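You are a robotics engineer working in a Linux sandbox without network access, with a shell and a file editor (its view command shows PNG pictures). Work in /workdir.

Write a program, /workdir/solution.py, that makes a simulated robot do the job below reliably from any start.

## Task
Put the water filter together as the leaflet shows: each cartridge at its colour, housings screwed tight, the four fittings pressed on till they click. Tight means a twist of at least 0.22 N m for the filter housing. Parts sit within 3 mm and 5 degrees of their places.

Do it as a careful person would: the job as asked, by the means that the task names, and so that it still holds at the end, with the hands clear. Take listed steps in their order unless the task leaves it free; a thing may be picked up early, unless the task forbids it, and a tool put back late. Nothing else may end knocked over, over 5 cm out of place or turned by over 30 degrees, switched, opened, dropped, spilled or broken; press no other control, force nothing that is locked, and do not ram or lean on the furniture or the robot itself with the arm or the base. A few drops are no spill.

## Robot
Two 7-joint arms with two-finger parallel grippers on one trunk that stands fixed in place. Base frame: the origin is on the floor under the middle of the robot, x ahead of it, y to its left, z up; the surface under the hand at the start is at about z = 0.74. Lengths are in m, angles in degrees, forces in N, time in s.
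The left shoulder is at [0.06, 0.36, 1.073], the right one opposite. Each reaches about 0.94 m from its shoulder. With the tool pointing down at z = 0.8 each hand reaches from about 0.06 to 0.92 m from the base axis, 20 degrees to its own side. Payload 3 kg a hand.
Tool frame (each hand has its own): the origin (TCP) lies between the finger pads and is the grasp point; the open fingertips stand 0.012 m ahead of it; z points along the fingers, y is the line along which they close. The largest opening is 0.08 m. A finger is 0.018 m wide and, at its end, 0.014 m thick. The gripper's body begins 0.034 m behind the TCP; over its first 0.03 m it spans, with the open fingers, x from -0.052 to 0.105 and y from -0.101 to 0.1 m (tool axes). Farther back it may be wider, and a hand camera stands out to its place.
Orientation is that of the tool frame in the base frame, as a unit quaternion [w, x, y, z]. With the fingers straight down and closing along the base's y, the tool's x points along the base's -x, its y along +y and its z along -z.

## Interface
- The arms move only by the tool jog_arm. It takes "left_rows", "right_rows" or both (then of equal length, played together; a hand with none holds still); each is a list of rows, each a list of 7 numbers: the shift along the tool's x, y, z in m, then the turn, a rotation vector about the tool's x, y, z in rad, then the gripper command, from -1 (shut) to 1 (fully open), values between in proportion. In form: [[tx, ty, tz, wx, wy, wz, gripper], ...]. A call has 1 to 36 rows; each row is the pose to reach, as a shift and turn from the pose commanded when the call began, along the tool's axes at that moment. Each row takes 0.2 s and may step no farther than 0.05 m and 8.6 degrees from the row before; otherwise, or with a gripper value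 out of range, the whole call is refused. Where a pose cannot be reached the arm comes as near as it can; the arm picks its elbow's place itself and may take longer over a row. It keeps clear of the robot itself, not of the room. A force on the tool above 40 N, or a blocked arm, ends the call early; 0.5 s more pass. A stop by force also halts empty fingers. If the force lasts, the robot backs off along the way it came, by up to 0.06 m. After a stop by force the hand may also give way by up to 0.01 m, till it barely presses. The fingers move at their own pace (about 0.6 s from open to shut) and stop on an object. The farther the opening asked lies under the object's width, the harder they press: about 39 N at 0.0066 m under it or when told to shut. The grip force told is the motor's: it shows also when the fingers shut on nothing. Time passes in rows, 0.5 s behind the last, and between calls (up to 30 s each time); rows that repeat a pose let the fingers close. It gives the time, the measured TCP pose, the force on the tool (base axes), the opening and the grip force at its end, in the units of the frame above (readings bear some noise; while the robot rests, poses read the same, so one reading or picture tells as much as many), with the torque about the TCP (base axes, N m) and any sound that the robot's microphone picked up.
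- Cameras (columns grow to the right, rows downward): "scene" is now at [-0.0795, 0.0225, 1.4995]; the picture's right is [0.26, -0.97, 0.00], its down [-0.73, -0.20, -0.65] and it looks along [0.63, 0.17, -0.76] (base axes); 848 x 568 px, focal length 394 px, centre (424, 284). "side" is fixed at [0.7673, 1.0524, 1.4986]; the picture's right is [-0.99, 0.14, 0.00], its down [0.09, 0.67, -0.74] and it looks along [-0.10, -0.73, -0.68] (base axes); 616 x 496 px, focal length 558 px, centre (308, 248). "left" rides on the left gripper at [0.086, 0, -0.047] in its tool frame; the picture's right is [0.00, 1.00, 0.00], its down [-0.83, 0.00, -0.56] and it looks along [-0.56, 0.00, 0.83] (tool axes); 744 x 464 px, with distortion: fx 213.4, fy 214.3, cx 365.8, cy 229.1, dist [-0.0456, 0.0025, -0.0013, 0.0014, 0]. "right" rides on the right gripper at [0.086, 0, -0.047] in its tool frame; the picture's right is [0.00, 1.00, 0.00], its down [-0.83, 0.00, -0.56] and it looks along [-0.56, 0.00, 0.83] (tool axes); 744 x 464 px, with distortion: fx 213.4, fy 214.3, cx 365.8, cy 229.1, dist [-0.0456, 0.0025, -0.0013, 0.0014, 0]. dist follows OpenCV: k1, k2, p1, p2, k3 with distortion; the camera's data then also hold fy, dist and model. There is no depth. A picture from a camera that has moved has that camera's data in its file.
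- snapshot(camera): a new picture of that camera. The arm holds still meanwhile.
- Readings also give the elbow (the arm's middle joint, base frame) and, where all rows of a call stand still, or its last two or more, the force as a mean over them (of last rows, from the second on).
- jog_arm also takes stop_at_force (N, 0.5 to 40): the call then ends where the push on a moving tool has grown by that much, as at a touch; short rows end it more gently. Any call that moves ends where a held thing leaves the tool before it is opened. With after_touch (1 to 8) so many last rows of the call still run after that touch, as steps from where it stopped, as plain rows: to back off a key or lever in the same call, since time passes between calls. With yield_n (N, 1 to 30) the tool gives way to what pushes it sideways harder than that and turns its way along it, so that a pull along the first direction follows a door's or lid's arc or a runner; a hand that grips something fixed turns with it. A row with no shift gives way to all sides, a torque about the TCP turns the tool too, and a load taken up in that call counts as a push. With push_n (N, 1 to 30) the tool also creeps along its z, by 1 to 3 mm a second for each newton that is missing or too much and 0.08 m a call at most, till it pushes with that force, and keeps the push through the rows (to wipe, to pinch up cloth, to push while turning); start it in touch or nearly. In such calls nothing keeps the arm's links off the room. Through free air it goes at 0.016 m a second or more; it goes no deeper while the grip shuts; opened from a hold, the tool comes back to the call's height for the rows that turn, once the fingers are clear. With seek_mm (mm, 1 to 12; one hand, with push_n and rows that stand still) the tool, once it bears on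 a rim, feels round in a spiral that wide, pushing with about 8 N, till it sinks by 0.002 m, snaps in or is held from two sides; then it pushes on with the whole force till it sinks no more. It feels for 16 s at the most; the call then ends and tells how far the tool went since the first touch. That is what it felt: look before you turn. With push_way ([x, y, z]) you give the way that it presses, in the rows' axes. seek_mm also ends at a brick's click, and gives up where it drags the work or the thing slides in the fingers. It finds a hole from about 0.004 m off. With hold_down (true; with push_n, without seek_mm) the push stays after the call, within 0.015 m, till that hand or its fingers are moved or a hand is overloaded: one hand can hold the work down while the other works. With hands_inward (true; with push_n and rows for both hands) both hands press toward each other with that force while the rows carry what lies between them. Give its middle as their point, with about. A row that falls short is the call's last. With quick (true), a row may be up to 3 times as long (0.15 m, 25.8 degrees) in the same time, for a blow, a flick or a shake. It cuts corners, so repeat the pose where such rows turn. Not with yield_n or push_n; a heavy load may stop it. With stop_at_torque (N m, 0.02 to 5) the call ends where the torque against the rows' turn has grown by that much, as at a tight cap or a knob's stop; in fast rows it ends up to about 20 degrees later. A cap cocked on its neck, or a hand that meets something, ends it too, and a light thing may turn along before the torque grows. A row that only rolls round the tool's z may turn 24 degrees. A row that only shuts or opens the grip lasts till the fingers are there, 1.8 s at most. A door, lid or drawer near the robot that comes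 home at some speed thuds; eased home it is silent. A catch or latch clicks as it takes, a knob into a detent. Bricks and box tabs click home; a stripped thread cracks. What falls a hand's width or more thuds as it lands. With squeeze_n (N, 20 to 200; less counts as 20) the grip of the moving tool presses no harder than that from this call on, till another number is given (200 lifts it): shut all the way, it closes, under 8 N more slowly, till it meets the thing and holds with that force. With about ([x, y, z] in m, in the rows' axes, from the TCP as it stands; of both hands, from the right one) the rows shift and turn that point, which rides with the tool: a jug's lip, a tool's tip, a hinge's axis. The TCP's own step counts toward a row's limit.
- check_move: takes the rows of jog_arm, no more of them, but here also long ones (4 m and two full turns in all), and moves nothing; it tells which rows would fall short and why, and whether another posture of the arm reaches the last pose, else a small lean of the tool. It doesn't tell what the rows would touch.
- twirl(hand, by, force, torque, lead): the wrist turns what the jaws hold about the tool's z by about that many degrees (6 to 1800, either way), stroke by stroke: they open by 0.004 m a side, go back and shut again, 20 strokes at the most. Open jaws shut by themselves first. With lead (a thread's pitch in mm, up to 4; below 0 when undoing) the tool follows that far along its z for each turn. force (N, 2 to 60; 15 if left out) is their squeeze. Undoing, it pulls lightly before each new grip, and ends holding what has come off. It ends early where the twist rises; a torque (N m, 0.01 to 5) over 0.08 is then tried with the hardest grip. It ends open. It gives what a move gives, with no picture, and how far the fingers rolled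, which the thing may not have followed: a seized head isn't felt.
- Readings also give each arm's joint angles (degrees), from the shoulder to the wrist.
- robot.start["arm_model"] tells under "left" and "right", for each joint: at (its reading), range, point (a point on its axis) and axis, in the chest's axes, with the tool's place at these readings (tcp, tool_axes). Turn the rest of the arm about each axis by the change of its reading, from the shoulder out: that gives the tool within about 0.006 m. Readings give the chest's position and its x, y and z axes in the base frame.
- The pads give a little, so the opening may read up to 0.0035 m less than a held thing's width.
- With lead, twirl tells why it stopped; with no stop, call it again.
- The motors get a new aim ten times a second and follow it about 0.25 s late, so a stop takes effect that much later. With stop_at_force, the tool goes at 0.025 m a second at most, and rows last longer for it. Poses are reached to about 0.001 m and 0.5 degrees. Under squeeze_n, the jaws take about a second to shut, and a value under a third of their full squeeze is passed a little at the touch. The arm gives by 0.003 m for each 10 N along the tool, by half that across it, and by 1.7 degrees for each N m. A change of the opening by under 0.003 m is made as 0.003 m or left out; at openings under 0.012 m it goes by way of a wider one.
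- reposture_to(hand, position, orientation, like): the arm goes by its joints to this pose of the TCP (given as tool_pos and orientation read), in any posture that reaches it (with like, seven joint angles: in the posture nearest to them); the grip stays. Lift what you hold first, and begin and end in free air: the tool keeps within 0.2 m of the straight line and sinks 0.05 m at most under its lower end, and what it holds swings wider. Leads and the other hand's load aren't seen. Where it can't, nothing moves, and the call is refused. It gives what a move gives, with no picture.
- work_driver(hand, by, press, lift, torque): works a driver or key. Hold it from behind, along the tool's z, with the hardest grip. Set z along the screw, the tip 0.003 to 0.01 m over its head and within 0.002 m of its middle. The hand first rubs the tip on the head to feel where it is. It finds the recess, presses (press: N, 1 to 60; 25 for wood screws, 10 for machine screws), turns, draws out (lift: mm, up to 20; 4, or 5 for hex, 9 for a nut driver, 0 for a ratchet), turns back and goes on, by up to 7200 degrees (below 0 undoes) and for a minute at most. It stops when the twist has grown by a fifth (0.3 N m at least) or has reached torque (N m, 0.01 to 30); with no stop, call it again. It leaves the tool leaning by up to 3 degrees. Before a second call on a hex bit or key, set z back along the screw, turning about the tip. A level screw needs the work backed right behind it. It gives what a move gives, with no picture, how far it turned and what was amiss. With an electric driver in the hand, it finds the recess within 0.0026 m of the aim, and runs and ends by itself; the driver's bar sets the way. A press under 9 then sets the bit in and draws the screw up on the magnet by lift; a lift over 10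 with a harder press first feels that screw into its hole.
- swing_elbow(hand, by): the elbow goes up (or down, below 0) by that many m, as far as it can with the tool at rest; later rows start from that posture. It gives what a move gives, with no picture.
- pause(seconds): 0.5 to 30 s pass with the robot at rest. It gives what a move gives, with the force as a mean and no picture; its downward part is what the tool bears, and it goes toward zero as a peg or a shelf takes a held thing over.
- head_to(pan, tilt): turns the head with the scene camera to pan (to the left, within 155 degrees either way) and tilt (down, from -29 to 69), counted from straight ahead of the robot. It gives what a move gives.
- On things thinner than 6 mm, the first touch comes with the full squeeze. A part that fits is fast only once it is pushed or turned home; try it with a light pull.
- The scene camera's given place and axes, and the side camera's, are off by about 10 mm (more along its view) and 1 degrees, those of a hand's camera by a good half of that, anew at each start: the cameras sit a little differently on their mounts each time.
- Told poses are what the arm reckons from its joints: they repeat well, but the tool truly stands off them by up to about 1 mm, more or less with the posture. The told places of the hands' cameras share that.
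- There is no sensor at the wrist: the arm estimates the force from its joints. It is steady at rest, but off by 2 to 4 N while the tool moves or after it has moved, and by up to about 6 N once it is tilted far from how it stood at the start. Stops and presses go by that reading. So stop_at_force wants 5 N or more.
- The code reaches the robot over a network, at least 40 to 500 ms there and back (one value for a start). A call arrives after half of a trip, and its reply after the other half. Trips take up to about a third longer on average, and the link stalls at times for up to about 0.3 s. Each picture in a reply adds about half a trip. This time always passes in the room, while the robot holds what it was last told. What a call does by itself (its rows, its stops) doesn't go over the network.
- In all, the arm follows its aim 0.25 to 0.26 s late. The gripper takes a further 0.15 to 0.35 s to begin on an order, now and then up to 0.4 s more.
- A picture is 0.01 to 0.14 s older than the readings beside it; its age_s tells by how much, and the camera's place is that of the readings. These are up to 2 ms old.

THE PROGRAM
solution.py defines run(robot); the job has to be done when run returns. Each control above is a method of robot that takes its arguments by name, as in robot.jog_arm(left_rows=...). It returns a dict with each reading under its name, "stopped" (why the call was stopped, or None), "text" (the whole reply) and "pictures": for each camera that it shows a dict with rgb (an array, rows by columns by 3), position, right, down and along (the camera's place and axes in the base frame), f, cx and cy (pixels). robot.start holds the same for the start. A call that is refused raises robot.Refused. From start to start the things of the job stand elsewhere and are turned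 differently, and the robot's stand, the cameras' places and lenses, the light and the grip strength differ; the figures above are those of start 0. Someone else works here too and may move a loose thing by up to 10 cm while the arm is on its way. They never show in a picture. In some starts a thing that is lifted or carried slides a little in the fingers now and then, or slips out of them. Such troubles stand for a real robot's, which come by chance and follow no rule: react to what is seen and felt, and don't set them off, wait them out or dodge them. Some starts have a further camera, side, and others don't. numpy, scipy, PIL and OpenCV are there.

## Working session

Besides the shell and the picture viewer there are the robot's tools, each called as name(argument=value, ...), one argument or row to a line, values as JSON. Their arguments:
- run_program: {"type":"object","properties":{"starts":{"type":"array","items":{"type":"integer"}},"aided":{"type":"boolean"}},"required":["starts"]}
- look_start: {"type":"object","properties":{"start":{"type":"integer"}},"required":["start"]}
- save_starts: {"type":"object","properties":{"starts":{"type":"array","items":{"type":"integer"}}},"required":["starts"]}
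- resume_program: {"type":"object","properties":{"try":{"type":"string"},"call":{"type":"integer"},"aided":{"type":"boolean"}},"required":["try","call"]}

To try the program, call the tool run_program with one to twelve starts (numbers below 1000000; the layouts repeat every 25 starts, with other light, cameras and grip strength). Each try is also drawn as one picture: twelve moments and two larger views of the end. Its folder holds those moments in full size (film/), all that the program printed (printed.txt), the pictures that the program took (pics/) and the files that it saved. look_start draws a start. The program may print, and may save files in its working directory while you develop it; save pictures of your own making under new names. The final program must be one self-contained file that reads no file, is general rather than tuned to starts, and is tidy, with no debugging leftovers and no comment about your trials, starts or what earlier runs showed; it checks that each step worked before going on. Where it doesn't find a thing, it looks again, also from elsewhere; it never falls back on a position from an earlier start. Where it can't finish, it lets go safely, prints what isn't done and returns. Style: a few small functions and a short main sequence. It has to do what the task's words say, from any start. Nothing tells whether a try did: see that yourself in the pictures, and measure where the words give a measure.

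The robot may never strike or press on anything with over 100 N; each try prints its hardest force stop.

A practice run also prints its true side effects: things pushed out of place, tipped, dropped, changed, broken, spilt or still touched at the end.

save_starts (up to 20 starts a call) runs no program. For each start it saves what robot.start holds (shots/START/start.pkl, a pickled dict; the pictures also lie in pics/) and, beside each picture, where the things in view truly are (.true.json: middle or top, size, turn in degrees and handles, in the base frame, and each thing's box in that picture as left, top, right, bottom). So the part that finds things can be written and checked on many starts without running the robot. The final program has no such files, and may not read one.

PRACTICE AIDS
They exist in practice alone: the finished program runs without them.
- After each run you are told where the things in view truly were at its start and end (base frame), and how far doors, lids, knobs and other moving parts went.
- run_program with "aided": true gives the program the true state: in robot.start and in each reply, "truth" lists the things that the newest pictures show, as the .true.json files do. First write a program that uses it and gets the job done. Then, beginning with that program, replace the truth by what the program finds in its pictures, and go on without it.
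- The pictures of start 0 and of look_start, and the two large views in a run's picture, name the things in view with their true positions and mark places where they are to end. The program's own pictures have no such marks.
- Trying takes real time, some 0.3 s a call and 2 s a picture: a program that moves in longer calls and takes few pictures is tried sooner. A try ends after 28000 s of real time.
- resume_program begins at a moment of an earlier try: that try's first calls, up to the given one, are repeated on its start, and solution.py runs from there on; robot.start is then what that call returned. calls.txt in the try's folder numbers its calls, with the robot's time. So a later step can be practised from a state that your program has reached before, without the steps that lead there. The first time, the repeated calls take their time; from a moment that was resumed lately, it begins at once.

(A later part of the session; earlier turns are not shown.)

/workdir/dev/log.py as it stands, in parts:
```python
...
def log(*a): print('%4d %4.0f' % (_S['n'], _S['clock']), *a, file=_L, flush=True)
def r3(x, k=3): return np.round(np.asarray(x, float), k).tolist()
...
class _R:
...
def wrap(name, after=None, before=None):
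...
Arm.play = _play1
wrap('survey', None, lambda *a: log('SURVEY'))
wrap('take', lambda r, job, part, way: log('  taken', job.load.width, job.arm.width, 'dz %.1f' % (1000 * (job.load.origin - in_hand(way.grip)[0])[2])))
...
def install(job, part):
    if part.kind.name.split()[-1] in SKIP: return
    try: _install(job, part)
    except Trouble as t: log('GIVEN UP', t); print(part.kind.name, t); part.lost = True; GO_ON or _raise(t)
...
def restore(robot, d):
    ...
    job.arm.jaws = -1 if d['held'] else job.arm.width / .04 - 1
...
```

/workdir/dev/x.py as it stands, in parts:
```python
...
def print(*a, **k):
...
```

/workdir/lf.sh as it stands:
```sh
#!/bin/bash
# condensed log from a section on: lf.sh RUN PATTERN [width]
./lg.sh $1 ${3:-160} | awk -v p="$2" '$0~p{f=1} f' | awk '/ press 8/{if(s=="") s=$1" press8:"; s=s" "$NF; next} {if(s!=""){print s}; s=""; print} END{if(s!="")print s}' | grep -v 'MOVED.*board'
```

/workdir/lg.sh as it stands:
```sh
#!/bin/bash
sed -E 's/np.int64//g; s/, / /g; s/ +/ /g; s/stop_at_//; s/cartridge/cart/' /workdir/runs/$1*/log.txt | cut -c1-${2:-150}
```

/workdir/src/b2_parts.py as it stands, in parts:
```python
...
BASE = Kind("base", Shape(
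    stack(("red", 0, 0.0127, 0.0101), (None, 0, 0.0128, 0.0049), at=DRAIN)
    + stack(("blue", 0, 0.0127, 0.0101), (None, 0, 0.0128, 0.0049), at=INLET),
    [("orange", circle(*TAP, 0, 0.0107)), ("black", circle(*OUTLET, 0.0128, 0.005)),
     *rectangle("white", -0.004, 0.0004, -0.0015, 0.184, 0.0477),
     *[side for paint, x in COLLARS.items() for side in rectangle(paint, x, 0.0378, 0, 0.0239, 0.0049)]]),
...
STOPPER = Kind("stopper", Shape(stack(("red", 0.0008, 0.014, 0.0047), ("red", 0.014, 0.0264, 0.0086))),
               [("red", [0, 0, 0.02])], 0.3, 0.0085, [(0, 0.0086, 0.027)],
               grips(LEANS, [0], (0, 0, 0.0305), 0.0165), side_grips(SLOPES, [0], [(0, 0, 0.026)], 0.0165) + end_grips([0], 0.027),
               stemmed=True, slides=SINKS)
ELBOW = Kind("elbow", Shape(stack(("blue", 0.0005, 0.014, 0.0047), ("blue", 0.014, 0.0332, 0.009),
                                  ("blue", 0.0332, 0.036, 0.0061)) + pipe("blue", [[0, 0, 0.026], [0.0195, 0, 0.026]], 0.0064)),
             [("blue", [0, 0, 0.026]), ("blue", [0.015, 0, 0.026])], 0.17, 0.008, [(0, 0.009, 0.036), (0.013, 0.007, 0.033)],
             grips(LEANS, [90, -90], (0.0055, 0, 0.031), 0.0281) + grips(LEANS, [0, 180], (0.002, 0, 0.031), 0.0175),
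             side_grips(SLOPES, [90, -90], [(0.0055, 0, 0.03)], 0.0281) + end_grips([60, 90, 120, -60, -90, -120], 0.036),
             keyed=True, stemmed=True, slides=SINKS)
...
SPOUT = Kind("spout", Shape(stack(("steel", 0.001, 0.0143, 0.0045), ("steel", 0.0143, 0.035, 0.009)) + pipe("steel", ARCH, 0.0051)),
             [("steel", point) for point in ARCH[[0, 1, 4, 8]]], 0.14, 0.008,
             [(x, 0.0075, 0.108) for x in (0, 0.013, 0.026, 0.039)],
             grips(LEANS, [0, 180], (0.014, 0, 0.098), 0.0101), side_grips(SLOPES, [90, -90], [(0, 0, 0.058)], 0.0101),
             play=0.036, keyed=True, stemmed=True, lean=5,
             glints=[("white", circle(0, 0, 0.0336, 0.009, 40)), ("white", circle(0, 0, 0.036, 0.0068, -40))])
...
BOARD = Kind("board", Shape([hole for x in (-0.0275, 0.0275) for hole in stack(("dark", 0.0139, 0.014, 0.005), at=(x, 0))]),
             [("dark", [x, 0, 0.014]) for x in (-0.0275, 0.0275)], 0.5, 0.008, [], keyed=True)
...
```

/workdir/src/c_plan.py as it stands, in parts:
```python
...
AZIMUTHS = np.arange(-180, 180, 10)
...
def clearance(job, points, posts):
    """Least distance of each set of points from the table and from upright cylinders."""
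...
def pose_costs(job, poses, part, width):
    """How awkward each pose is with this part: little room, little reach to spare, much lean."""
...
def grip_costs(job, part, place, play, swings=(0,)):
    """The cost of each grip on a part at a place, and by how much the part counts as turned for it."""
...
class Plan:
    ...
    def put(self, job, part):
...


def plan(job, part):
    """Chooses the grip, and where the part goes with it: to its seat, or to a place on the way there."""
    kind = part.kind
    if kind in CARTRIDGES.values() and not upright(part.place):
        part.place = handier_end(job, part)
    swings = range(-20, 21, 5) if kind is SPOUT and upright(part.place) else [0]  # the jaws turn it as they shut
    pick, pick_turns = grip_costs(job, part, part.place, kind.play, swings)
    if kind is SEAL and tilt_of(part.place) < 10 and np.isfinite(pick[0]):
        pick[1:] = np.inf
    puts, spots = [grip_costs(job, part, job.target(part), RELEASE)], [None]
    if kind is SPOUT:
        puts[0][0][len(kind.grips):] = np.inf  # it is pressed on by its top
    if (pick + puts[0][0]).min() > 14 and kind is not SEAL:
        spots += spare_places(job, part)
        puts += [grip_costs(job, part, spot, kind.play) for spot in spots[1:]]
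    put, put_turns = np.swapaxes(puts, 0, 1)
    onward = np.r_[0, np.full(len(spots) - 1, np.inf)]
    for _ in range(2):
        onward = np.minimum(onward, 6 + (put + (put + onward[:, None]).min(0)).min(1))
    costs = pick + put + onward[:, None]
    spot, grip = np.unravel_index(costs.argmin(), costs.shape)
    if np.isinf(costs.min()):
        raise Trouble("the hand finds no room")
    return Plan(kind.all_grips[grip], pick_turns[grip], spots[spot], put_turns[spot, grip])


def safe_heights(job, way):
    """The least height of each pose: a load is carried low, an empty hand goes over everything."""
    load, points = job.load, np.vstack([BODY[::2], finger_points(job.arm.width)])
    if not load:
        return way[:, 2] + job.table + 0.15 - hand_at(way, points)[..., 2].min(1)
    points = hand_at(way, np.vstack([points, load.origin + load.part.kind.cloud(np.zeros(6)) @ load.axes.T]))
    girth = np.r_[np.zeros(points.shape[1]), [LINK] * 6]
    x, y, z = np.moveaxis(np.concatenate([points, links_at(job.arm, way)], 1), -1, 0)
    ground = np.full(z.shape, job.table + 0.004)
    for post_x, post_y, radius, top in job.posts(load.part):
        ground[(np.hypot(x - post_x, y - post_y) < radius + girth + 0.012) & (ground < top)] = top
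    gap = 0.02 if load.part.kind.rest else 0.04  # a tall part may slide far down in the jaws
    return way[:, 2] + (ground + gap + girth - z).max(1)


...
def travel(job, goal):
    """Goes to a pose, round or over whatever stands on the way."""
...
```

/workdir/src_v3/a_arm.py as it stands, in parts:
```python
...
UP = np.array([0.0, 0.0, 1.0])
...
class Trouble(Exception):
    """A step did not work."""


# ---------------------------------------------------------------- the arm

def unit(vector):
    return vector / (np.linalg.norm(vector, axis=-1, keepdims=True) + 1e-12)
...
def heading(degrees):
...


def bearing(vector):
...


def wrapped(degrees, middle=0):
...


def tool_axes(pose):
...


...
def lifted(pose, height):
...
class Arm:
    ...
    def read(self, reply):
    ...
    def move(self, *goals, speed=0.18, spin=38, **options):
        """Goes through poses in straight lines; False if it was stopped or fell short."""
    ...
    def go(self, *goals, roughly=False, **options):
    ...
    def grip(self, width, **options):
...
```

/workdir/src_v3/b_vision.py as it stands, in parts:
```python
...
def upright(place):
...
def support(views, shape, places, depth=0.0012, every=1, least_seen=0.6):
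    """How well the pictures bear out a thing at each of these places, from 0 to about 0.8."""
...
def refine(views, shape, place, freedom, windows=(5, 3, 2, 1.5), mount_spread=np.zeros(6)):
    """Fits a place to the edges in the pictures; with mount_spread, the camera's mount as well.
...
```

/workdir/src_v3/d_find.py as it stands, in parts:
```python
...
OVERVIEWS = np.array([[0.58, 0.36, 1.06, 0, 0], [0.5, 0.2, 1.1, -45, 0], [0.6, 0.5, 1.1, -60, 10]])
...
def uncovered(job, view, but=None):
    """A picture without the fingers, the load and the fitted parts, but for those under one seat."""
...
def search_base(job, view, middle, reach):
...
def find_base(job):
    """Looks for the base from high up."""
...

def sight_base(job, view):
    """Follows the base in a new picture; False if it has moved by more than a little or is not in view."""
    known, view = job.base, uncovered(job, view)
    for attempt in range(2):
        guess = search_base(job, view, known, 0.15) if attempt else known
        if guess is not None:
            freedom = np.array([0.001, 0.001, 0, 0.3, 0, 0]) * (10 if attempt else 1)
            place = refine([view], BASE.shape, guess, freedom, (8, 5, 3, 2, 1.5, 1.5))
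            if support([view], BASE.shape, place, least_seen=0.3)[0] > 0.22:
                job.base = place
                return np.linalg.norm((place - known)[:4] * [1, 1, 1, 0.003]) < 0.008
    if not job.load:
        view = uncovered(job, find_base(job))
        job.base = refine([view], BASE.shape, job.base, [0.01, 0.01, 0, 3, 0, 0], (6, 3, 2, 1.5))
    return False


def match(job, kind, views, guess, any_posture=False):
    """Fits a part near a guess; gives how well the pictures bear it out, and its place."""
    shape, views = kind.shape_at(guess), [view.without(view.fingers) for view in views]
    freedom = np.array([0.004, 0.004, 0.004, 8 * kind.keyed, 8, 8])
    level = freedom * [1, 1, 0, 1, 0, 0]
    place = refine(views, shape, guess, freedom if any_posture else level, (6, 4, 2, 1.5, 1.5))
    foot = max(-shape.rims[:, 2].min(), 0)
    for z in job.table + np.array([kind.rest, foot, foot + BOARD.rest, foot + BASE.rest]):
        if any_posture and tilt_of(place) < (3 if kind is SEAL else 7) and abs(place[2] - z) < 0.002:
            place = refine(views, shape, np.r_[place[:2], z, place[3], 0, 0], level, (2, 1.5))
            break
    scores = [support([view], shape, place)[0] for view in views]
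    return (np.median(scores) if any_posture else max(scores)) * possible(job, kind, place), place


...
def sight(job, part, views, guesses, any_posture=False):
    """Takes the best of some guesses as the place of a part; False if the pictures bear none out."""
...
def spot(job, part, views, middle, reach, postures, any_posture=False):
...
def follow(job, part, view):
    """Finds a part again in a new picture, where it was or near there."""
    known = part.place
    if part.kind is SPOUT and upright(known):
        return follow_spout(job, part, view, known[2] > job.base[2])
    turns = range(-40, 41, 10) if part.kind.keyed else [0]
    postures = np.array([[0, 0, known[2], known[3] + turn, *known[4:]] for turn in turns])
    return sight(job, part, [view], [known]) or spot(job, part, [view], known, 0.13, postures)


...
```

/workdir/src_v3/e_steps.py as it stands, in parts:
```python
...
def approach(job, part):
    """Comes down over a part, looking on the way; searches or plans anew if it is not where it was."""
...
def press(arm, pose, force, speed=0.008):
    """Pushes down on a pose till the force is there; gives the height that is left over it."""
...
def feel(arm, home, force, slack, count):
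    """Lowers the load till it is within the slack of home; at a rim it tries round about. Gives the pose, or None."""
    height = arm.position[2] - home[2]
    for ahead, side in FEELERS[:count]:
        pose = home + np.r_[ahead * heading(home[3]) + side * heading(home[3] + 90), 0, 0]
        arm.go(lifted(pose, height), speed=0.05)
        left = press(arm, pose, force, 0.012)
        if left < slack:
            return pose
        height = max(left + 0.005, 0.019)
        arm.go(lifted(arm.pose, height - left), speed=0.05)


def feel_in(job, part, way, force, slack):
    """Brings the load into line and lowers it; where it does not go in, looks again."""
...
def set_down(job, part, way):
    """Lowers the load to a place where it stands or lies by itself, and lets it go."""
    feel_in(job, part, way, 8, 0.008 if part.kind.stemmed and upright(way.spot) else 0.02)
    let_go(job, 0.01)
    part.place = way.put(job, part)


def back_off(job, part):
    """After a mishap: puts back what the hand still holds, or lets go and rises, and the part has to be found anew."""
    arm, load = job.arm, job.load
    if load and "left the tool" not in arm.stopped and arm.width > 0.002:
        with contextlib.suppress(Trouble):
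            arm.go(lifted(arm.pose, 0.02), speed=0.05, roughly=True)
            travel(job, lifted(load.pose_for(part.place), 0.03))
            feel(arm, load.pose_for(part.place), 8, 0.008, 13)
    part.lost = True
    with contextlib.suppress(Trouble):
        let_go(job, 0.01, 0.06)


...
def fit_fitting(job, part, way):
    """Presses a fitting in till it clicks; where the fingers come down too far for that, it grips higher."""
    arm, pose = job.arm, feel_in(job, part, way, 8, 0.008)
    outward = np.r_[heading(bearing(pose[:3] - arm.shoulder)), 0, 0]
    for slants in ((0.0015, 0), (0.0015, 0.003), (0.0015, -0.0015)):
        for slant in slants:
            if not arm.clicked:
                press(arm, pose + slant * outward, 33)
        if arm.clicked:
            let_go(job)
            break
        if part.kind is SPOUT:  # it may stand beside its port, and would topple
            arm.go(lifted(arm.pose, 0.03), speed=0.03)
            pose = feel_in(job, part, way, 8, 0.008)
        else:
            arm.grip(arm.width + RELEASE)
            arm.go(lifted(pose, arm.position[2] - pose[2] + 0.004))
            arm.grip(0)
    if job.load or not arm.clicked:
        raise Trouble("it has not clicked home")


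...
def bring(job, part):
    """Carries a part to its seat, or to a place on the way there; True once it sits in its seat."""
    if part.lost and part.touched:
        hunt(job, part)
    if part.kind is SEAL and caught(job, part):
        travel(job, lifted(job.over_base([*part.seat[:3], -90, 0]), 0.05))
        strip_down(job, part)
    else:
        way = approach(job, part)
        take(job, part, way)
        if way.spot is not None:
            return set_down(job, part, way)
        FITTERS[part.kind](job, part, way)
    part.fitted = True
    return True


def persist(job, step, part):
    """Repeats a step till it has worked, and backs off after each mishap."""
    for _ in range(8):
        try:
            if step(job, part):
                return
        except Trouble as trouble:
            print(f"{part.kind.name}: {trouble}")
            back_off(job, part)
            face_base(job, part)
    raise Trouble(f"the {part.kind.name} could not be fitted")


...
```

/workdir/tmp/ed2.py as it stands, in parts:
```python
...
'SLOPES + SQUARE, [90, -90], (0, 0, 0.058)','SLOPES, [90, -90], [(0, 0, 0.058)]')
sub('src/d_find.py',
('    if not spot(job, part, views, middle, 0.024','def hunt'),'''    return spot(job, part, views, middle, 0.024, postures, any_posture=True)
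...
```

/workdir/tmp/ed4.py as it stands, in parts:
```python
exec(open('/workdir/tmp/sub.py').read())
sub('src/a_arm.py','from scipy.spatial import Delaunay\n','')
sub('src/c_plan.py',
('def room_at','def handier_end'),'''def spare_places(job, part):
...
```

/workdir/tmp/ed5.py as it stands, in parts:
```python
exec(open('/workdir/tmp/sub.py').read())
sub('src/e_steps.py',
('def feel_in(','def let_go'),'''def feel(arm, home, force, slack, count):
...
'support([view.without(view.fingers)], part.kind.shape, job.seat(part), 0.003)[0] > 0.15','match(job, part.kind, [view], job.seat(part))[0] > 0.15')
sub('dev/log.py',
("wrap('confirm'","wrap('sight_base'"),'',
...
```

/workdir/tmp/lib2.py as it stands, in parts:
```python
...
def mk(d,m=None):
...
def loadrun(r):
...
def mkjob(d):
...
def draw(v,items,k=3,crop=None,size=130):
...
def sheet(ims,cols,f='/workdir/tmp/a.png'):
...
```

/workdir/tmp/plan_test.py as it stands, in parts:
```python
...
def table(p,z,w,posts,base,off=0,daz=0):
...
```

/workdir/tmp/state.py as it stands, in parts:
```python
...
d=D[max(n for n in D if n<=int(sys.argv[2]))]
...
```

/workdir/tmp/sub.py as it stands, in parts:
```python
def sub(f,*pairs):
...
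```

```bash
cd /workdir; cat > tmp/e1.py <<'E'
exec(open('tmp/sub.py').read())
sub('src/d_find.py',
 ('def sight_base(job, view):', 'def match(job'),
'''def sight_base(job, view):
    """Follows the base in a new picture; False if it has moved by more than a little or is not in view."""
    def fit(guess, spread):
        place = refine([view], BASE.shape, guess, spread * np.array([1, 1, 0, 300, 0, 0]), (8, 5, 3, 2, 1.5, 1.5))
        return support([view], BASE.shape, place, least_seen=0.3)[0], place

    known, view = job.base, uncovered(job, view)
    score, place = fit(known, 0.001)
    guess = search_base(job, view, known, 0.15) if score < 0.22 else None
    if guess is not None:
        score, place = max((score, place), fit(guess, 0.01), key=lambda pair: pair[0])
    if score >= 0.22:
        job.base = place
        return np.linalg.norm((place - known)[:4] * [1, 1, 1, 0.003]) < 0.008
    if not job.load:
        view = uncovered(job, find_base(job))
        job.base = refine([view], BASE.shape, job.base, [0.01, 0.01, 0, 3, 0, 0], (6, 3, 2, 1.5))
    return bool(job.load) and score > 0.1  # from close by, the parts on it hide most of it


''',
 "abs(place[2] - z) < 0.002:", "abs(place[2] - z) < 0.002 + 0.002 * kind.stemmed:",
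 "    return sight(job, part, [view], [known]) or spot(job, part, [view], known, 0.13, postures)\n",
 '''    seen = sight(job, part, [view], [known]) or spot(job, part, [view], known, 0.13, postures)
    if not upright(known) and np.linalg.norm((part.place - known)[:3]) < 0.006:
        part.place = known  # it was measured from three sides
    return seen
''')
sub('src/c_plan.py',
 '''    if np.isinf(costs.min()):
        raise Trouble("the hand finds no room")
    return Plan(''', '''    if np.isinf(costs.min()):
        raise NoRoom("the hand finds no room")
    return Plan(''',
 'def safe_heights(job, way):',
'''def plan_drag(job, part):
    """The pose with the shut fingertips on a lying part, and the shift that gives the hand more room and reach."""
    def cost(shift):
        moved = (cloud + np.outer([0.5, 1], shift)[:, None]).reshape(-1, 1, 3)
        middle = moved[len(cloud):].mean((0, 1))
        return (min(grip_costs(job, part, part.place + [*shift, 0, 0, 0], part.kind.play)[0].min(), 30)
                - 3000 * np.minimum(clearance(job, moved + 0.002 * UP, posts), 0).mean()
                - 500 * clearance(job, moved * [1, 1, 0] + (job.table + 0.03) * UP, posts).mean()
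                + 400 * max(np.linalg.norm((middle - job.arm.shoulder)[:2]) - 0.7, 0)
                + 400 * max((middle - job.bench[:3]) @ heading(job.bench[3] + 90) - 0.15, 0))

    posts, cloud = job.posts(part), part.kind.cloud(part.place)
    shift = np.r_[min(0.04 * heading(AZIMUTHS[::3]), key=cost), 0, 0]
    crest = cloud[cloud[:, 2] > cloud[:, 2].max() - 0.002].mean(0) - shift[:3] / 8
    poses = np.array([[*crest, azimuth, pitch] for azimuth in AZIMUTHS for pitch in range(-30, 31, 10)])
    poses[:, :3] -= 0.012 * tool_axes(poses)[:, :, 2]
    costs = pose_costs(job, poses, part, 0) + pose_costs(job, poses + shift, part, 0) + np.abs(poses[:, 4]) / 5
    if np.isinf(costs.min()):
        raise Trouble("the fingertips find no room")
    return poses[costs.argmin()], shift


def safe_heights(job, way):''')
sub('src/a_arm.py', '''    """A step did not work."""
''', '''    """A step did not work."""


class NoRoom(Trouble):
    """No grip fits where a part is."""
''')
sub('src/e_steps.py',
 "        left = press(arm, pose, force, 0.012)\n", "        left = press(arm, pose, force, 0.012 if force > 5 else 0.005)\n",
 "    part.place = way.put(job, part)\n", "    part.place = way.put(job, part)\n    part.lost = not upright(part.place)  # it may have rolled\n",
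 "def back_off(job, part):", '''def drag(job, part):
    """Draws a part that no grip fits some way over the table."""
    arm, (pose, shift) = job.arm, plan_drag(job, part)
    arm.grip(0)
    travel(job, lifted(pose, 0.02))
    pose = lifted(pose, press(arm, pose, 6) - 0.003)
    arm.move(pose, pose + shift, speed=0.02, stop_at_force=20)
    arm.go(lifted(arm.pose, 0.03), speed=0.02, roughly=True)
    part.place, part.lost = part.place + [*shift / 2, 0], True


def back_off(job, part):''',
 '''    arm, pose = job.arm, feel_in(job, part, way, 8, 0.008)
''', '''    touch = 5 if part.kind is SPOUT else 8  # firmer touches swing its long stem between the jaws
    arm, pose = job.arm, feel_in(job, part, way, touch, 0.008)
''',
 "            pose = feel_in(job, part, way, 8, 0.008)\n", "            pose = feel_in(job, part, way, touch, 0.008)\n",
 "        way = approach(job, part)\n", '''        try:
            way = approach(job, part)
        except NoRoom:
            return drag(job, part)
''',
 "    for _ in range(8):\n        try:", "    for _ in range(12):\n        try:")
sub('dev/log.py', "wrap('survey',", "wrap('plan_drag', lambda r, job, part: log('  DRAG', r3(r[0]), r3(r[1][:2]), '%.0fs' % _S['dt']))\nwrap('survey',")
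E
python tmp/e1.py; cat > tmp/dr.py <<'E'
exec(open('tmp/lib2.py').read())
C=pickle.load(open('tmp/noroom.pkl','rb'))
for i in map(int,sys.argv[1:]):
    r,n,idx,place,ds=C[i]; job=mkjob(ds[-1]); part=job.parts[idx]; part.place=place; part.lost=False; kind=part.kind; t=time.time()
    try:
        p,s=plan_drag(job,part); print(i,r,n,kind.name,p.round(3),'dir in base %.0f'%wrapped(bearing(s)-job.bench[3]),[round(min(999,grip_costs(job,part,place+np.r_[s*k,0],kind.play)[0].min())) for k in(.25,.5,1)],'%.0fs'%(time.time()-t))
    except Trouble as e: print(i,e)
E
python tmp/dr.py 2 17 18 19 20 21 22 23
```

```text
2 038_start26 699 black cartridge [  0.682   0.402   0.788 -50.     20.   ] dir in base 131 [999, 999, 6] 4s
17 038_start37 304 black cartridge [  0.616   0.395   0.789 -40.      0.   ] dir in base 13 [12, 8, 9] 4s
18 the fingertips find no room
19 038_start40 696 stopper [  0.732   0.443   0.768 -60.      0.   ] dir in base 136 [13, 6, 5] 4s
20 038_start42 770 elbow [  0.722   0.55    0.783 -70.      0.   ] dir in base -162 [11, 8, 8] 1s
21 044_start64 533 elbow [  0.706   0.509   0.771 -30.      0.   ] dir in base 166 [11, 10, 6] 3s
22 044_start69 560 stopper [  0.746   0.456   0.772 -80.      0.   ] dir in base 106 [15, 10, 8] 4s
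23 044_start72 676 spout [  0.807   0.673   0.772 -40.     20.   ] dir in base -157 [999, 999, 6] 1s
```

```bash
cd /workdir; grep -c NoRoom src/*.py; sed -i 's/for azimuth in AZIMUTHS for pitch in range(-30, 31, 10)/for azimuth in AZIMUTHS for pitch in LEANS[::2]/' src/c_plan.py; python tmp/dr.py 18 2 23
cat > tmp/mkst.py <<'E'
"""mkst.py CASE... -> dev/state.py with the states of these lying cases"""
exec(open('/workdir/tmp/lib2.py').read())
C=pickle.load(open('tmp/noroom.pkl','rb')); S=[]
def cv(x):
    if isinstance(x,np.ndarray): return x.tolist()
    if isinstance(x,dict): return {k:cv(v) for k,v in x.items()}
    if isinstance(x,(list,tuple)): return [cv(v) for v in x]
    if isinstance(x,np.generic): return x.item()
    return x
for i in map(int,sys.argv[1:]):
    r,n,idx,place,ds=C[i]; d=ds[-1]; s=cv({k:d.get(k) for k in('mount','base','bench','parts','held','board')}); s.update(at=cv(d['tool'][0]),idx=idx,place=cv(place)); S.append(s); print(i,r,d['n'],s['board'] is not None)
open('/workdir/dev/state.py','w').write('\nSTATES = %r\n'%S)
E
python tmp/mkst.py 2 17 18 19 20 21 22 23
cat > dev/x7.py <<'E'

def run(robot):
    robot = _R(robot); s = min(STATES, key=lambda s: np.linalg.norm(np.subtract(s['at'], robot.start['left_tool_pos'])))
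    job = restore(robot, s); part = job.parts[s['idx']]; part.place, part.lost = np.array(s['place']), False
    if job.board.place is None:
        st, el = [q.home for q in job.parts if q.kind in (STOPPER, ELBOW)]; job.board.place = np.r_[(st + el)[:2] / 2, .748, bearing(el - st), 0, 0]
    try: install(job, part); print('done'); travel(job, OVERVIEWS[0])
    except Exception: log(traceback.format_exc()); print(traceback.format_exc()[-200:])
E
./mk.sh dev/log.py dev/state.py dev/x7.py; python tmp/chk.py
```

```text
src/a_arm.py:1
src/b2_parts.py:0
src/b_vision.py:0
src/c_plan.py:1
src/d_find.py:0
src/e_steps.py:1
18 038_start37 816 elbow [   0.781    0.604    0.772 -130.     -50.   ] dir in base 163 [999, 999, 8] 3s
2 038_start26 699 black cartridge [  0.682   0.402   0.788 -50.     20.   ] dir in base 131 [999, 999, 6] 4s
23 044_start72 676 spout [  0.807   0.673   0.772 -40.     20.   ] dir in base -157 [999, 999, 6] 1s
2 038_start26 699 True
17 038_start37 304 True
18 038_start37 816 True
19 038_start40 696 True
20 038_start42 770 True
21 044_start64 533 True
22 044_start69 560 True
23 044_start72 676 True
1616 solution.py
undefined set()
```

resume_program(
  try="044_start69",
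  call=560,
  aided=true,
)

```text
start 69: the program ran to its end; ended at 1122 s after 80 calls; force stops 3, the hardest at 48 N; side effects: none; picture: runs/048_start69/film.png
truly, at the start (base frame, m): filter base middle [0.647, 0.274, 0.765], turned -136.0 degrees; housing seal middle [0.661, 0.434, 0.758], turned -137.0 degrees; sediment cartridge middle [0.857, 0.389, 0.785], turned -146.0 degrees; housing seal middle [0.603, 0.378, 0.758], turned -137.0 degrees; carbon cartridge middle [0.875, 0.529, 0.785], turned -128.0 degrees; housing seal middle [0.545, 0.323, 0.758], turned -137.0 degrees; mineral cartridge middle [0.933, 0.473, 0.785], turned -115.0 degrees; filter housing middle [0.493, 0.076, 0.794], turned -138.0 degrees; filter housing middle [0.395, 0.166, 0.794], turned -98.0 degrees; filter housing middle [0.346, 0.062, 0.794], turned -135.0 degrees; spout middle [0.823, 0.651, 0.801], turned -132.0 degrees; tap knob middle [0.727, 0.515, 0.758], turned -132.0 degrees; inlet elbow middle [0.793, 0.597, 0.766], turned -132.0 degrees; drain stopper middle [0.761, 0.552, 0.762], turned -132.0 degrees; feeder leaflet middle [0.651, -0.015, 0.873], turned 45.0 degrees; seal board middle [0.603, 0.378, 0.749], turned -136.0 degrees
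truly, at the end (base frame, m): filter base middle [0.622, 0.28, 0.765], turned -136.0 degrees; housing seal middle [0.626, 0.283, 0.776], turned -144.0 degrees; sediment cartridge middle [0.689, 0.344, 0.819], turned 174.0 degrees; housing seal middle [0.689, 0.343, 0.776], turned -152.0 degrees; carbon cartridge middle [0.626, 0.283, 0.819], turned -128.0 degrees; housing seal middle [0.562, 0.222, 0.776], turned -175.0 degrees; mineral cartridge middle [0.562, 0.223, 0.819], turned 144.0 degrees; filter housing middle [0.625, 0.283, 0.832], turned 95.0 degrees; filter housing middle [0.561, 0.222, 0.832], turned 99.0 degrees; filter housing middle [0.689, 0.344, 0.832], turned 78.0 degrees; spout middle [0.817, 0.653, 0.8], turned -133.0 degrees; tap knob middle [0.72, 0.52, 0.758], turned -135.0 degrees; inlet elbow middle [0.788, 0.599, 0.766], turned -142.0 degrees; drain stopper middle [0.722, 0.409, 0.788], turned -138.0 degrees; seal board middle [0.605, 0.38, 0.749], turned -136.0 degrees; fittings board middle [0.775, 0.577, 0.751], turned -133.0 degrees
done
```

resume_program(
  try="044_start64",
  call=533,
  aided=true,
)

```text
start 64: the program ran to its end; ended at 2096 s after 528 calls; force stops 2, the hardest at 51 N; side effects: none; picture: runs/049_start64/film.png
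truly, at the start (base frame, m): filter base middle [0.683, 0.292, 0.765], turned -137.0 degrees; housing seal middle [0.608, 0.384, 0.758], turned -152.0 degrees; sediment cartridge middle [0.82, 0.483, 0.785], turned -128.0 degrees; housing seal middle [0.537, 0.346, 0.758], turned -152.0 degrees; carbon cartridge middle [0.927, 0.619, 0.785], turned -145.0 degrees; housing seal middle [0.467, 0.308, 0.758], turned -152.0 degrees; mineral cartridge middle [0.951, 0.495, 0.785], turned -137.0 degrees; filter housing middle [0.49, 0.023, 0.794], turned -136.0 degrees; filter housing middle [0.386, 0.175, 0.794], turned -117.0 degrees; filter housing middle [0.375, 0.062, 0.794], turned -123.0 degrees; spout middle [0.825, 0.671, 0.801], turned -136.0 degrees; tap knob middle [0.719, 0.544, 0.758], turned -136.0 degrees; inlet elbow middle [0.791, 0.62, 0.766], turned -136.0 degrees; drain stopper middle [0.755, 0.578, 0.762], turned -136.0 degrees; feeder leaflet middle [0.651, -0.015, 0.873], turned 45.0 degrees; seal board middle [0.537, 0.346, 0.749], turned -152.0 degrees
truly, at the end (base frame, m): filter base middle [0.653, 0.294, 0.765], turned -136.0 degrees; housing seal middle [0.657, 0.297, 0.776], turned -160.0 degrees; sediment cartridge middle [0.721, 0.358, 0.819], turned -138.0 degrees; housing seal middle [0.721, 0.358, 0.776], turned 163.0 degrees; carbon cartridge middle [0.657, 0.297, 0.819], turned 115.0 degrees; housing seal middle [0.593, 0.236, 0.776], turned 178.0 degrees; mineral cartridge middle [0.593, 0.237, 0.819], turned 153.0 degrees; filter housing middle [0.656, 0.297, 0.832], turned -3.0 degrees; filter housing middle [0.592, 0.237, 0.832], turned 66.0 degrees; filter housing middle [0.72, 0.358, 0.832], turned 66.0 degrees;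 spout middle [0.82, 0.643, 0.8], turned -134.0 degrees; tap knob middle [0.718, 0.474, 0.758], turned -137.0 degrees; inlet elbow middle [0.383, 0.181, 0.748], turned -1.0 degrees; drain stopper middle [0.754, 0.423, 0.788], turned 114.0 degrees; seal board middle [0.537, 0.346, 0.749], turned -152.0 degrees; feeder leaflet middle [0.651, -0.015, 0.873], turned 45.0 degrees
elbow the elbow could not be fitted
bring, part)
    ~~~~~~~^^^^^^^^^^^^^^^^^^
  File "solution.py", line 1464, in persist
    raise Trouble(f"the {part.kind.name} could not be fitted")
<run_path>.Trouble: the elbow could not be fitted
```

```bash
cd /workdir; for r in 048 049; do ./lf.sh $r ===== 170 | head -50; done
```

```text
 0 0 ===== stopper [0.158 0.0237 0 0] [0.0 0.0 0.0]
 0 0 DRAG [0.746 0.456 0.772 -80.0 0.0] [-0.035 0.02] 4s
 4 973 press 6 left -1.3
 6 978 HUNT stopper
 20 999 sight stopper ok [0.7238 0.4485 0.7488 56 -76 52] [0.62 0.71 0.58] err [1.4 -0.4 -0.7] tilt 90
 20 999 found [0.7238 0.4485 0.7488 56 -76 52] 3s
 20 999 plan [180.0 -90.0 -0.012 0.0 0.026 0.016 0.0] pick [-125.0 2.0] [0.6625 0.4183 0.7646 90 -90 0] 17s
 24 1025 sight stopper ok [0.7235 0.4481 0.7488 56 -76 52] [0.62] err [1.1 -0.8 -0.7] tilt 90
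 26 1026 sight stopper ok [0.7232 0.4476 0.7488 56 -76 52] [0.35] err [0.8 -1.3 -0.7] tilt 90
 31 1035 taken 0.0164 0.0164 dz 1.6
 35 1039 sight board NO [0.7797 0.5732 0.7480 48 -0 0] [-0.02] 
 35 1039 load SLID ([0.31] 'err [0.3 0.7 -1.1] tilt 87') 0.0164 [0.6623 0.4182 0.7954 90 -90 0]err [0.3 0.7 2.4] tilt 87
 37 1041 sight board NO [0.7797 0.5732 0.7480 48 -0 0] [-0.01] 
 37 1041 load ok ([0.3] 'err [-0.0 0.8 2.0] tilt 87') 0.0164 
39 press8: 4.5
 41 1048 HUNT stopper
 45 1053 MOVED drain stopper [0.66 0.431 0.767] 0.0 90 from [0.662 0.431 0.793]
 54 1068 sight stopper ok [0.6612 0.4181 0.7657 88 -87 0] [0.45 0.55 0.42] err [1.2 0.6 -0.6] tilt 90
 54 1068 found [0.6612 0.4181 0.7657 88 -87 0] 3s
 54 1068 plan [0.0 35.0 -0.012 0.0 0.026 0.016 0.0] pick [90.0 -52.0] False 1s
 58 1080 sight stopper ok [0.6607 0.4175 0.7657 88 -87 0] [0.64] err [0.7 -0.0 -0.6] tilt 90
 60 1082 sight stopper ok [0.6600 0.4170 0.7657 88 -87 0] [0.57] err [0.0 -0.6 -0.6] tilt 90
 65 1090 taken 0.0167 0.0167 dz 0.2
 69 1101 load ok ([0.19] 'err [0.7 -0.5 0.7] tilt 3') 0.0167 
 72 1104 load ok ([0.23] 'err [1.0 -0.4 0.5] tilt 3') 0.0167 
 72 1104 base ok [0.6255 0.2832 0.774 43.7613] [0.15] err [0.7 0.4 0.0] yaw -0.2 tilt 0
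74 press8: 2.4
 75 1112 !! {'force': 33} the force on the tool changed by as much ['heard: snap'] [0.717 0.42 0.798] [-3.1 0.6 2.7] 0.017
 75 1112 press 33 left -2.0
 0 0 ===== elbow [0.158 -0.0223 0 90] [0.0 0.0 0.0]
 0 0 plan [90.0 -90.0 0.005 0.012 0.03 0.028 0.0] pick [-93.0 -7.0] [0.3938 0.0757 0.7488 300 45 -78] swing 0 37s
 3 947 sight elbow ok [0.6999 0.4742 0.7466 165 -83 2] [0.47] err [-0.0 -0.6 -0.5] yaw 79.0 tilt 90
 5 948 sight elbow ok [0.7005 0.4748 0.7466 170 -83 2] [0.48] err [0.5 -0.1 -0.1] yaw 83.6 tilt 90
 10 957 taken 0.0277 0.0277 dz -0.4
 15 967 sight board NO [0.7743 0.5958 0.7480 44 0 0] [0.0] 
 15 967 load ok ([0.43] 'err [0.1 0.0 -0.9] yaw 132.9 tilt 97') 0.0277 
17 press8: 0.6
 19 974 HUNT elbow
 23 980 MOVED inlet elbow [0.382 0.062 0.748] -60.0 90 from [0.381 0.062 0.778]
 33 998 sight elbow ok [0.3938 0.0755 0.7471 294 43 -74] [0.41 0.37 0.17] err [-1.0 -0.3 -0.3] yaw 83.9 tilt 90
 33 998 found [0.3938 0.0755 0.7471 294 43 -74] 6s
 33 998 plan [-90.0 35.0 0.005 0.012 0.03 0.028 0.0] pick [-150.0 -51.0] [0.7545 0.5766 0.7480 150 0 0] swing 0 35s
 36 1032 sight elbow ok [0.3946 0.0759 0.7471 293 43 -74] [0.51] err [-0.2 0.2 -0.4] yaw 82.6 tilt 90
 38 1033 sight elbow ok [0.3946 0.0763 0.7471 293 43 -74] [0.5] err [-0.3 0.5 -0.3] yaw 83.4 tilt 90
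 43 1041 taken 0.0281 0.0281 dz -0.6
 49 1057 sight board NO [0.7743 0.5958 0.7480 44 0 0] [0.38] 
 49 1057 load ok ([0.13] 'err [0.0 -0.1 2.0] yaw 7.1 tilt 3') 0.0281 
51 press8: 15.1 15.1 14.8 15.1 15.2 15.1 15.0 14.8 14.9 15.0 14.5 15.3 15.1
 88 1107 felt NOTHING
 90 1108 sight board NO [0.7743 0.5958 0.7480 44 0 0] [0.44] 
 90 1108 load ok ([0.15] 'err [0.4 1.3 1.6] yaw 8.1 tilt 9') 0.0281 
92 press8: 15.1 15.0 14.7 14.9 15.1 15.2 15.2 14.8 14.8 15.1 14.2 15.2 15.0
 129 1159 felt NOTHING
 131 1160 sight board NO [0.7743 0.5958 0.7480 44 0 0] [0.41] 
 131 1160 load ok ([0.16] 'err [0.2 1.6 1.9] yaw 8.0 tilt 11') 0.0281 
133 press8: 14.9 14.6 14.6 14.6 15.0 15.0 15.0 14.6 14.7 15.0 14.0 14.6 14.9 14.3 14.2 14.6 15.1 15.0 13.5 14.7 14.7 14.6 14.6 14.7 14.2 13.7 13.9 14.5 14.4 14.5 14.6 3.0
 226 1282 felt at [-6.0 -0.0]
 228 1284 plan [-90.0 0.0 0.006 0.0 0.031 0.028 0.0] pick [60.0 0.0] [0.7545 0.5766 0.7480 -180 0 0] swing 0 16s
 232 1305 MOVED tap knob [0.717 0.54 0.758] -139.0 0 from [0.719 0.544 0.758]
 232 1305 sight elbow NO [0.7545 0.5766 0.7480 150 0 0] [-0.0] err [7.8 16.4 10.0] yaw -43.0 tilt 90
 232 1305 sight elbow ok [0.7430 0.5559 0.7480 173 0 0] [0.25] err [-4.5 -6.4 10.0] yaw -20.3 tilt 90
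 232 1305 plan [90.0 20.0 0.006 0.0 0.031 0.028 0.0] pick [-97.0 20.0] False swing 0 16s
 237 1330 sight elbow NO [0.7430 0.5559 0.7480 173 0 0] [0.0] err [-4.5 -6.4 10.0] yaw -20.3 tilt 90
 237 1330 sight elbow ok [0.7489 0.5740 0.7480 176 0 0] [0.17] err [1.4 11.4 10.0] yaw -17.4 tilt 90
 237 1330 plan [90.0 20.0 0.006 0.0 0.031 0.028 0.0] pick [-94.0 20.0] False swing 0 1s
 241 1334 sight elbow ok [0.7490 0.5756 0.7480 172 0 0] [0.18] err [1.6 13.4 10.0] yaw -21.3 tilt 90
 243 1336 sight elbow NO [0.7490 0.5756 0.7480 172 0 0] [-0.01] err [1.6 13.4 10.0] yaw -21.3 tilt 90
 243 1336 sight elbow NO [0.7490 0.5716 0.7480 132 0 0] [0.06] err [3.3 12.8 10.0] yaw -61.3 tilt 90
 243 1336 HUNT elbow
 256 1359 sight elbow ok [0.7596 0.5606 0.7543 108 16 -82] [0.38 0.39 0.47] err [-1.1 -0.6 -0.4] yaw -84.6 tilt 90
 256 1359 found [0.7596 0.5606 0.7543 108 16 -82] 7s
 256 1359 DRAG [0.727 0.561 0.778 -70.0 10.0] [0.0 -0.04] 3s
 260 1398 press 6 left 0.1
 262 1404 HUNT elbow
 266 1409 MOVED tap knob [0.715 0.508 0.758] -139.0 0 from [0.717 0.54 0.758]
 276 1427 sight elbow ok [0.7587 0.5602 0.7541 109 17 -82] [0.36 0.45 0.43] err [0.0 -1.2 -0.6] yaw -83.6 tilt 90
 276 1427 found [0.7587 0.5602 0.7541 109 17 -82] 7s
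 276 1427 DRAG [0.727 0.563 0.777 -80.0 20.0] [0.0 -0.04] 3s
 280 1465 press 6 left -1.0
```

```bash
cd /workdir; cat > tmp/v1.py <<'E'
exec(open('tmp/lib2.py').read())
D=loadrun('049'); ims=[]
for n in (49,90):
    d=D[n]; v=mk(d); job=mkjob(d); b=job.board.place; u=uncovered(job,v)
    s,p=match(job,BOARD,[u],b); print(n,s,p,b,[ (t['name'],t['centre'],t['yaw']) for t in d['truth'] if t['name'] in('tap knob','spout','fittings board','inlet elbow')], d['load'])
    ims.append(draw(u,[(BOARD.shape,b),(ELBOW.shape,d['load'])],3,b[:3]+[0,0,.02],240))
sheet(ims,2)
E
python tmp/v1.py
```

```text
49 0.45896971225738525 [ 0.7733  0.5946  0.748  43.653   0.      0.    ] [ 0.7743  0.5958  0.748  44.0494  0.      0.    ] [('spout', [0.824, 0.672, 0.801], -136.0), ('tap knob', [0.719, 0.544, 0.758], -136.0), ('inlet elbow', [0.75, 0.579, 0.792], -127.0), ('fittings board', [0.776, 0.599, 0.751], -136.0)] [  0.7548   0.5762   0.776  150.057    0.1598  -0.1448]
90 0.4808943569660187 [ 0.7735  0.5951  0.748  43.8708  0.      0.    ] [ 0.7743  0.5958  0.748  44.0494  0.      0.    ] [('spout', [0.823, 0.673, 0.8], -136.0), ('tap knob', [0.719, 0.543, 0.758], -136.0), ('inlet elbow', [0.75, 0.578, 0.793], -128.0), ('fittings board', [0.776, 0.598, 0.751], -136.0)] [  0.7552   0.5765   0.7766 150.1063  -0.2955   0.1368]
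```

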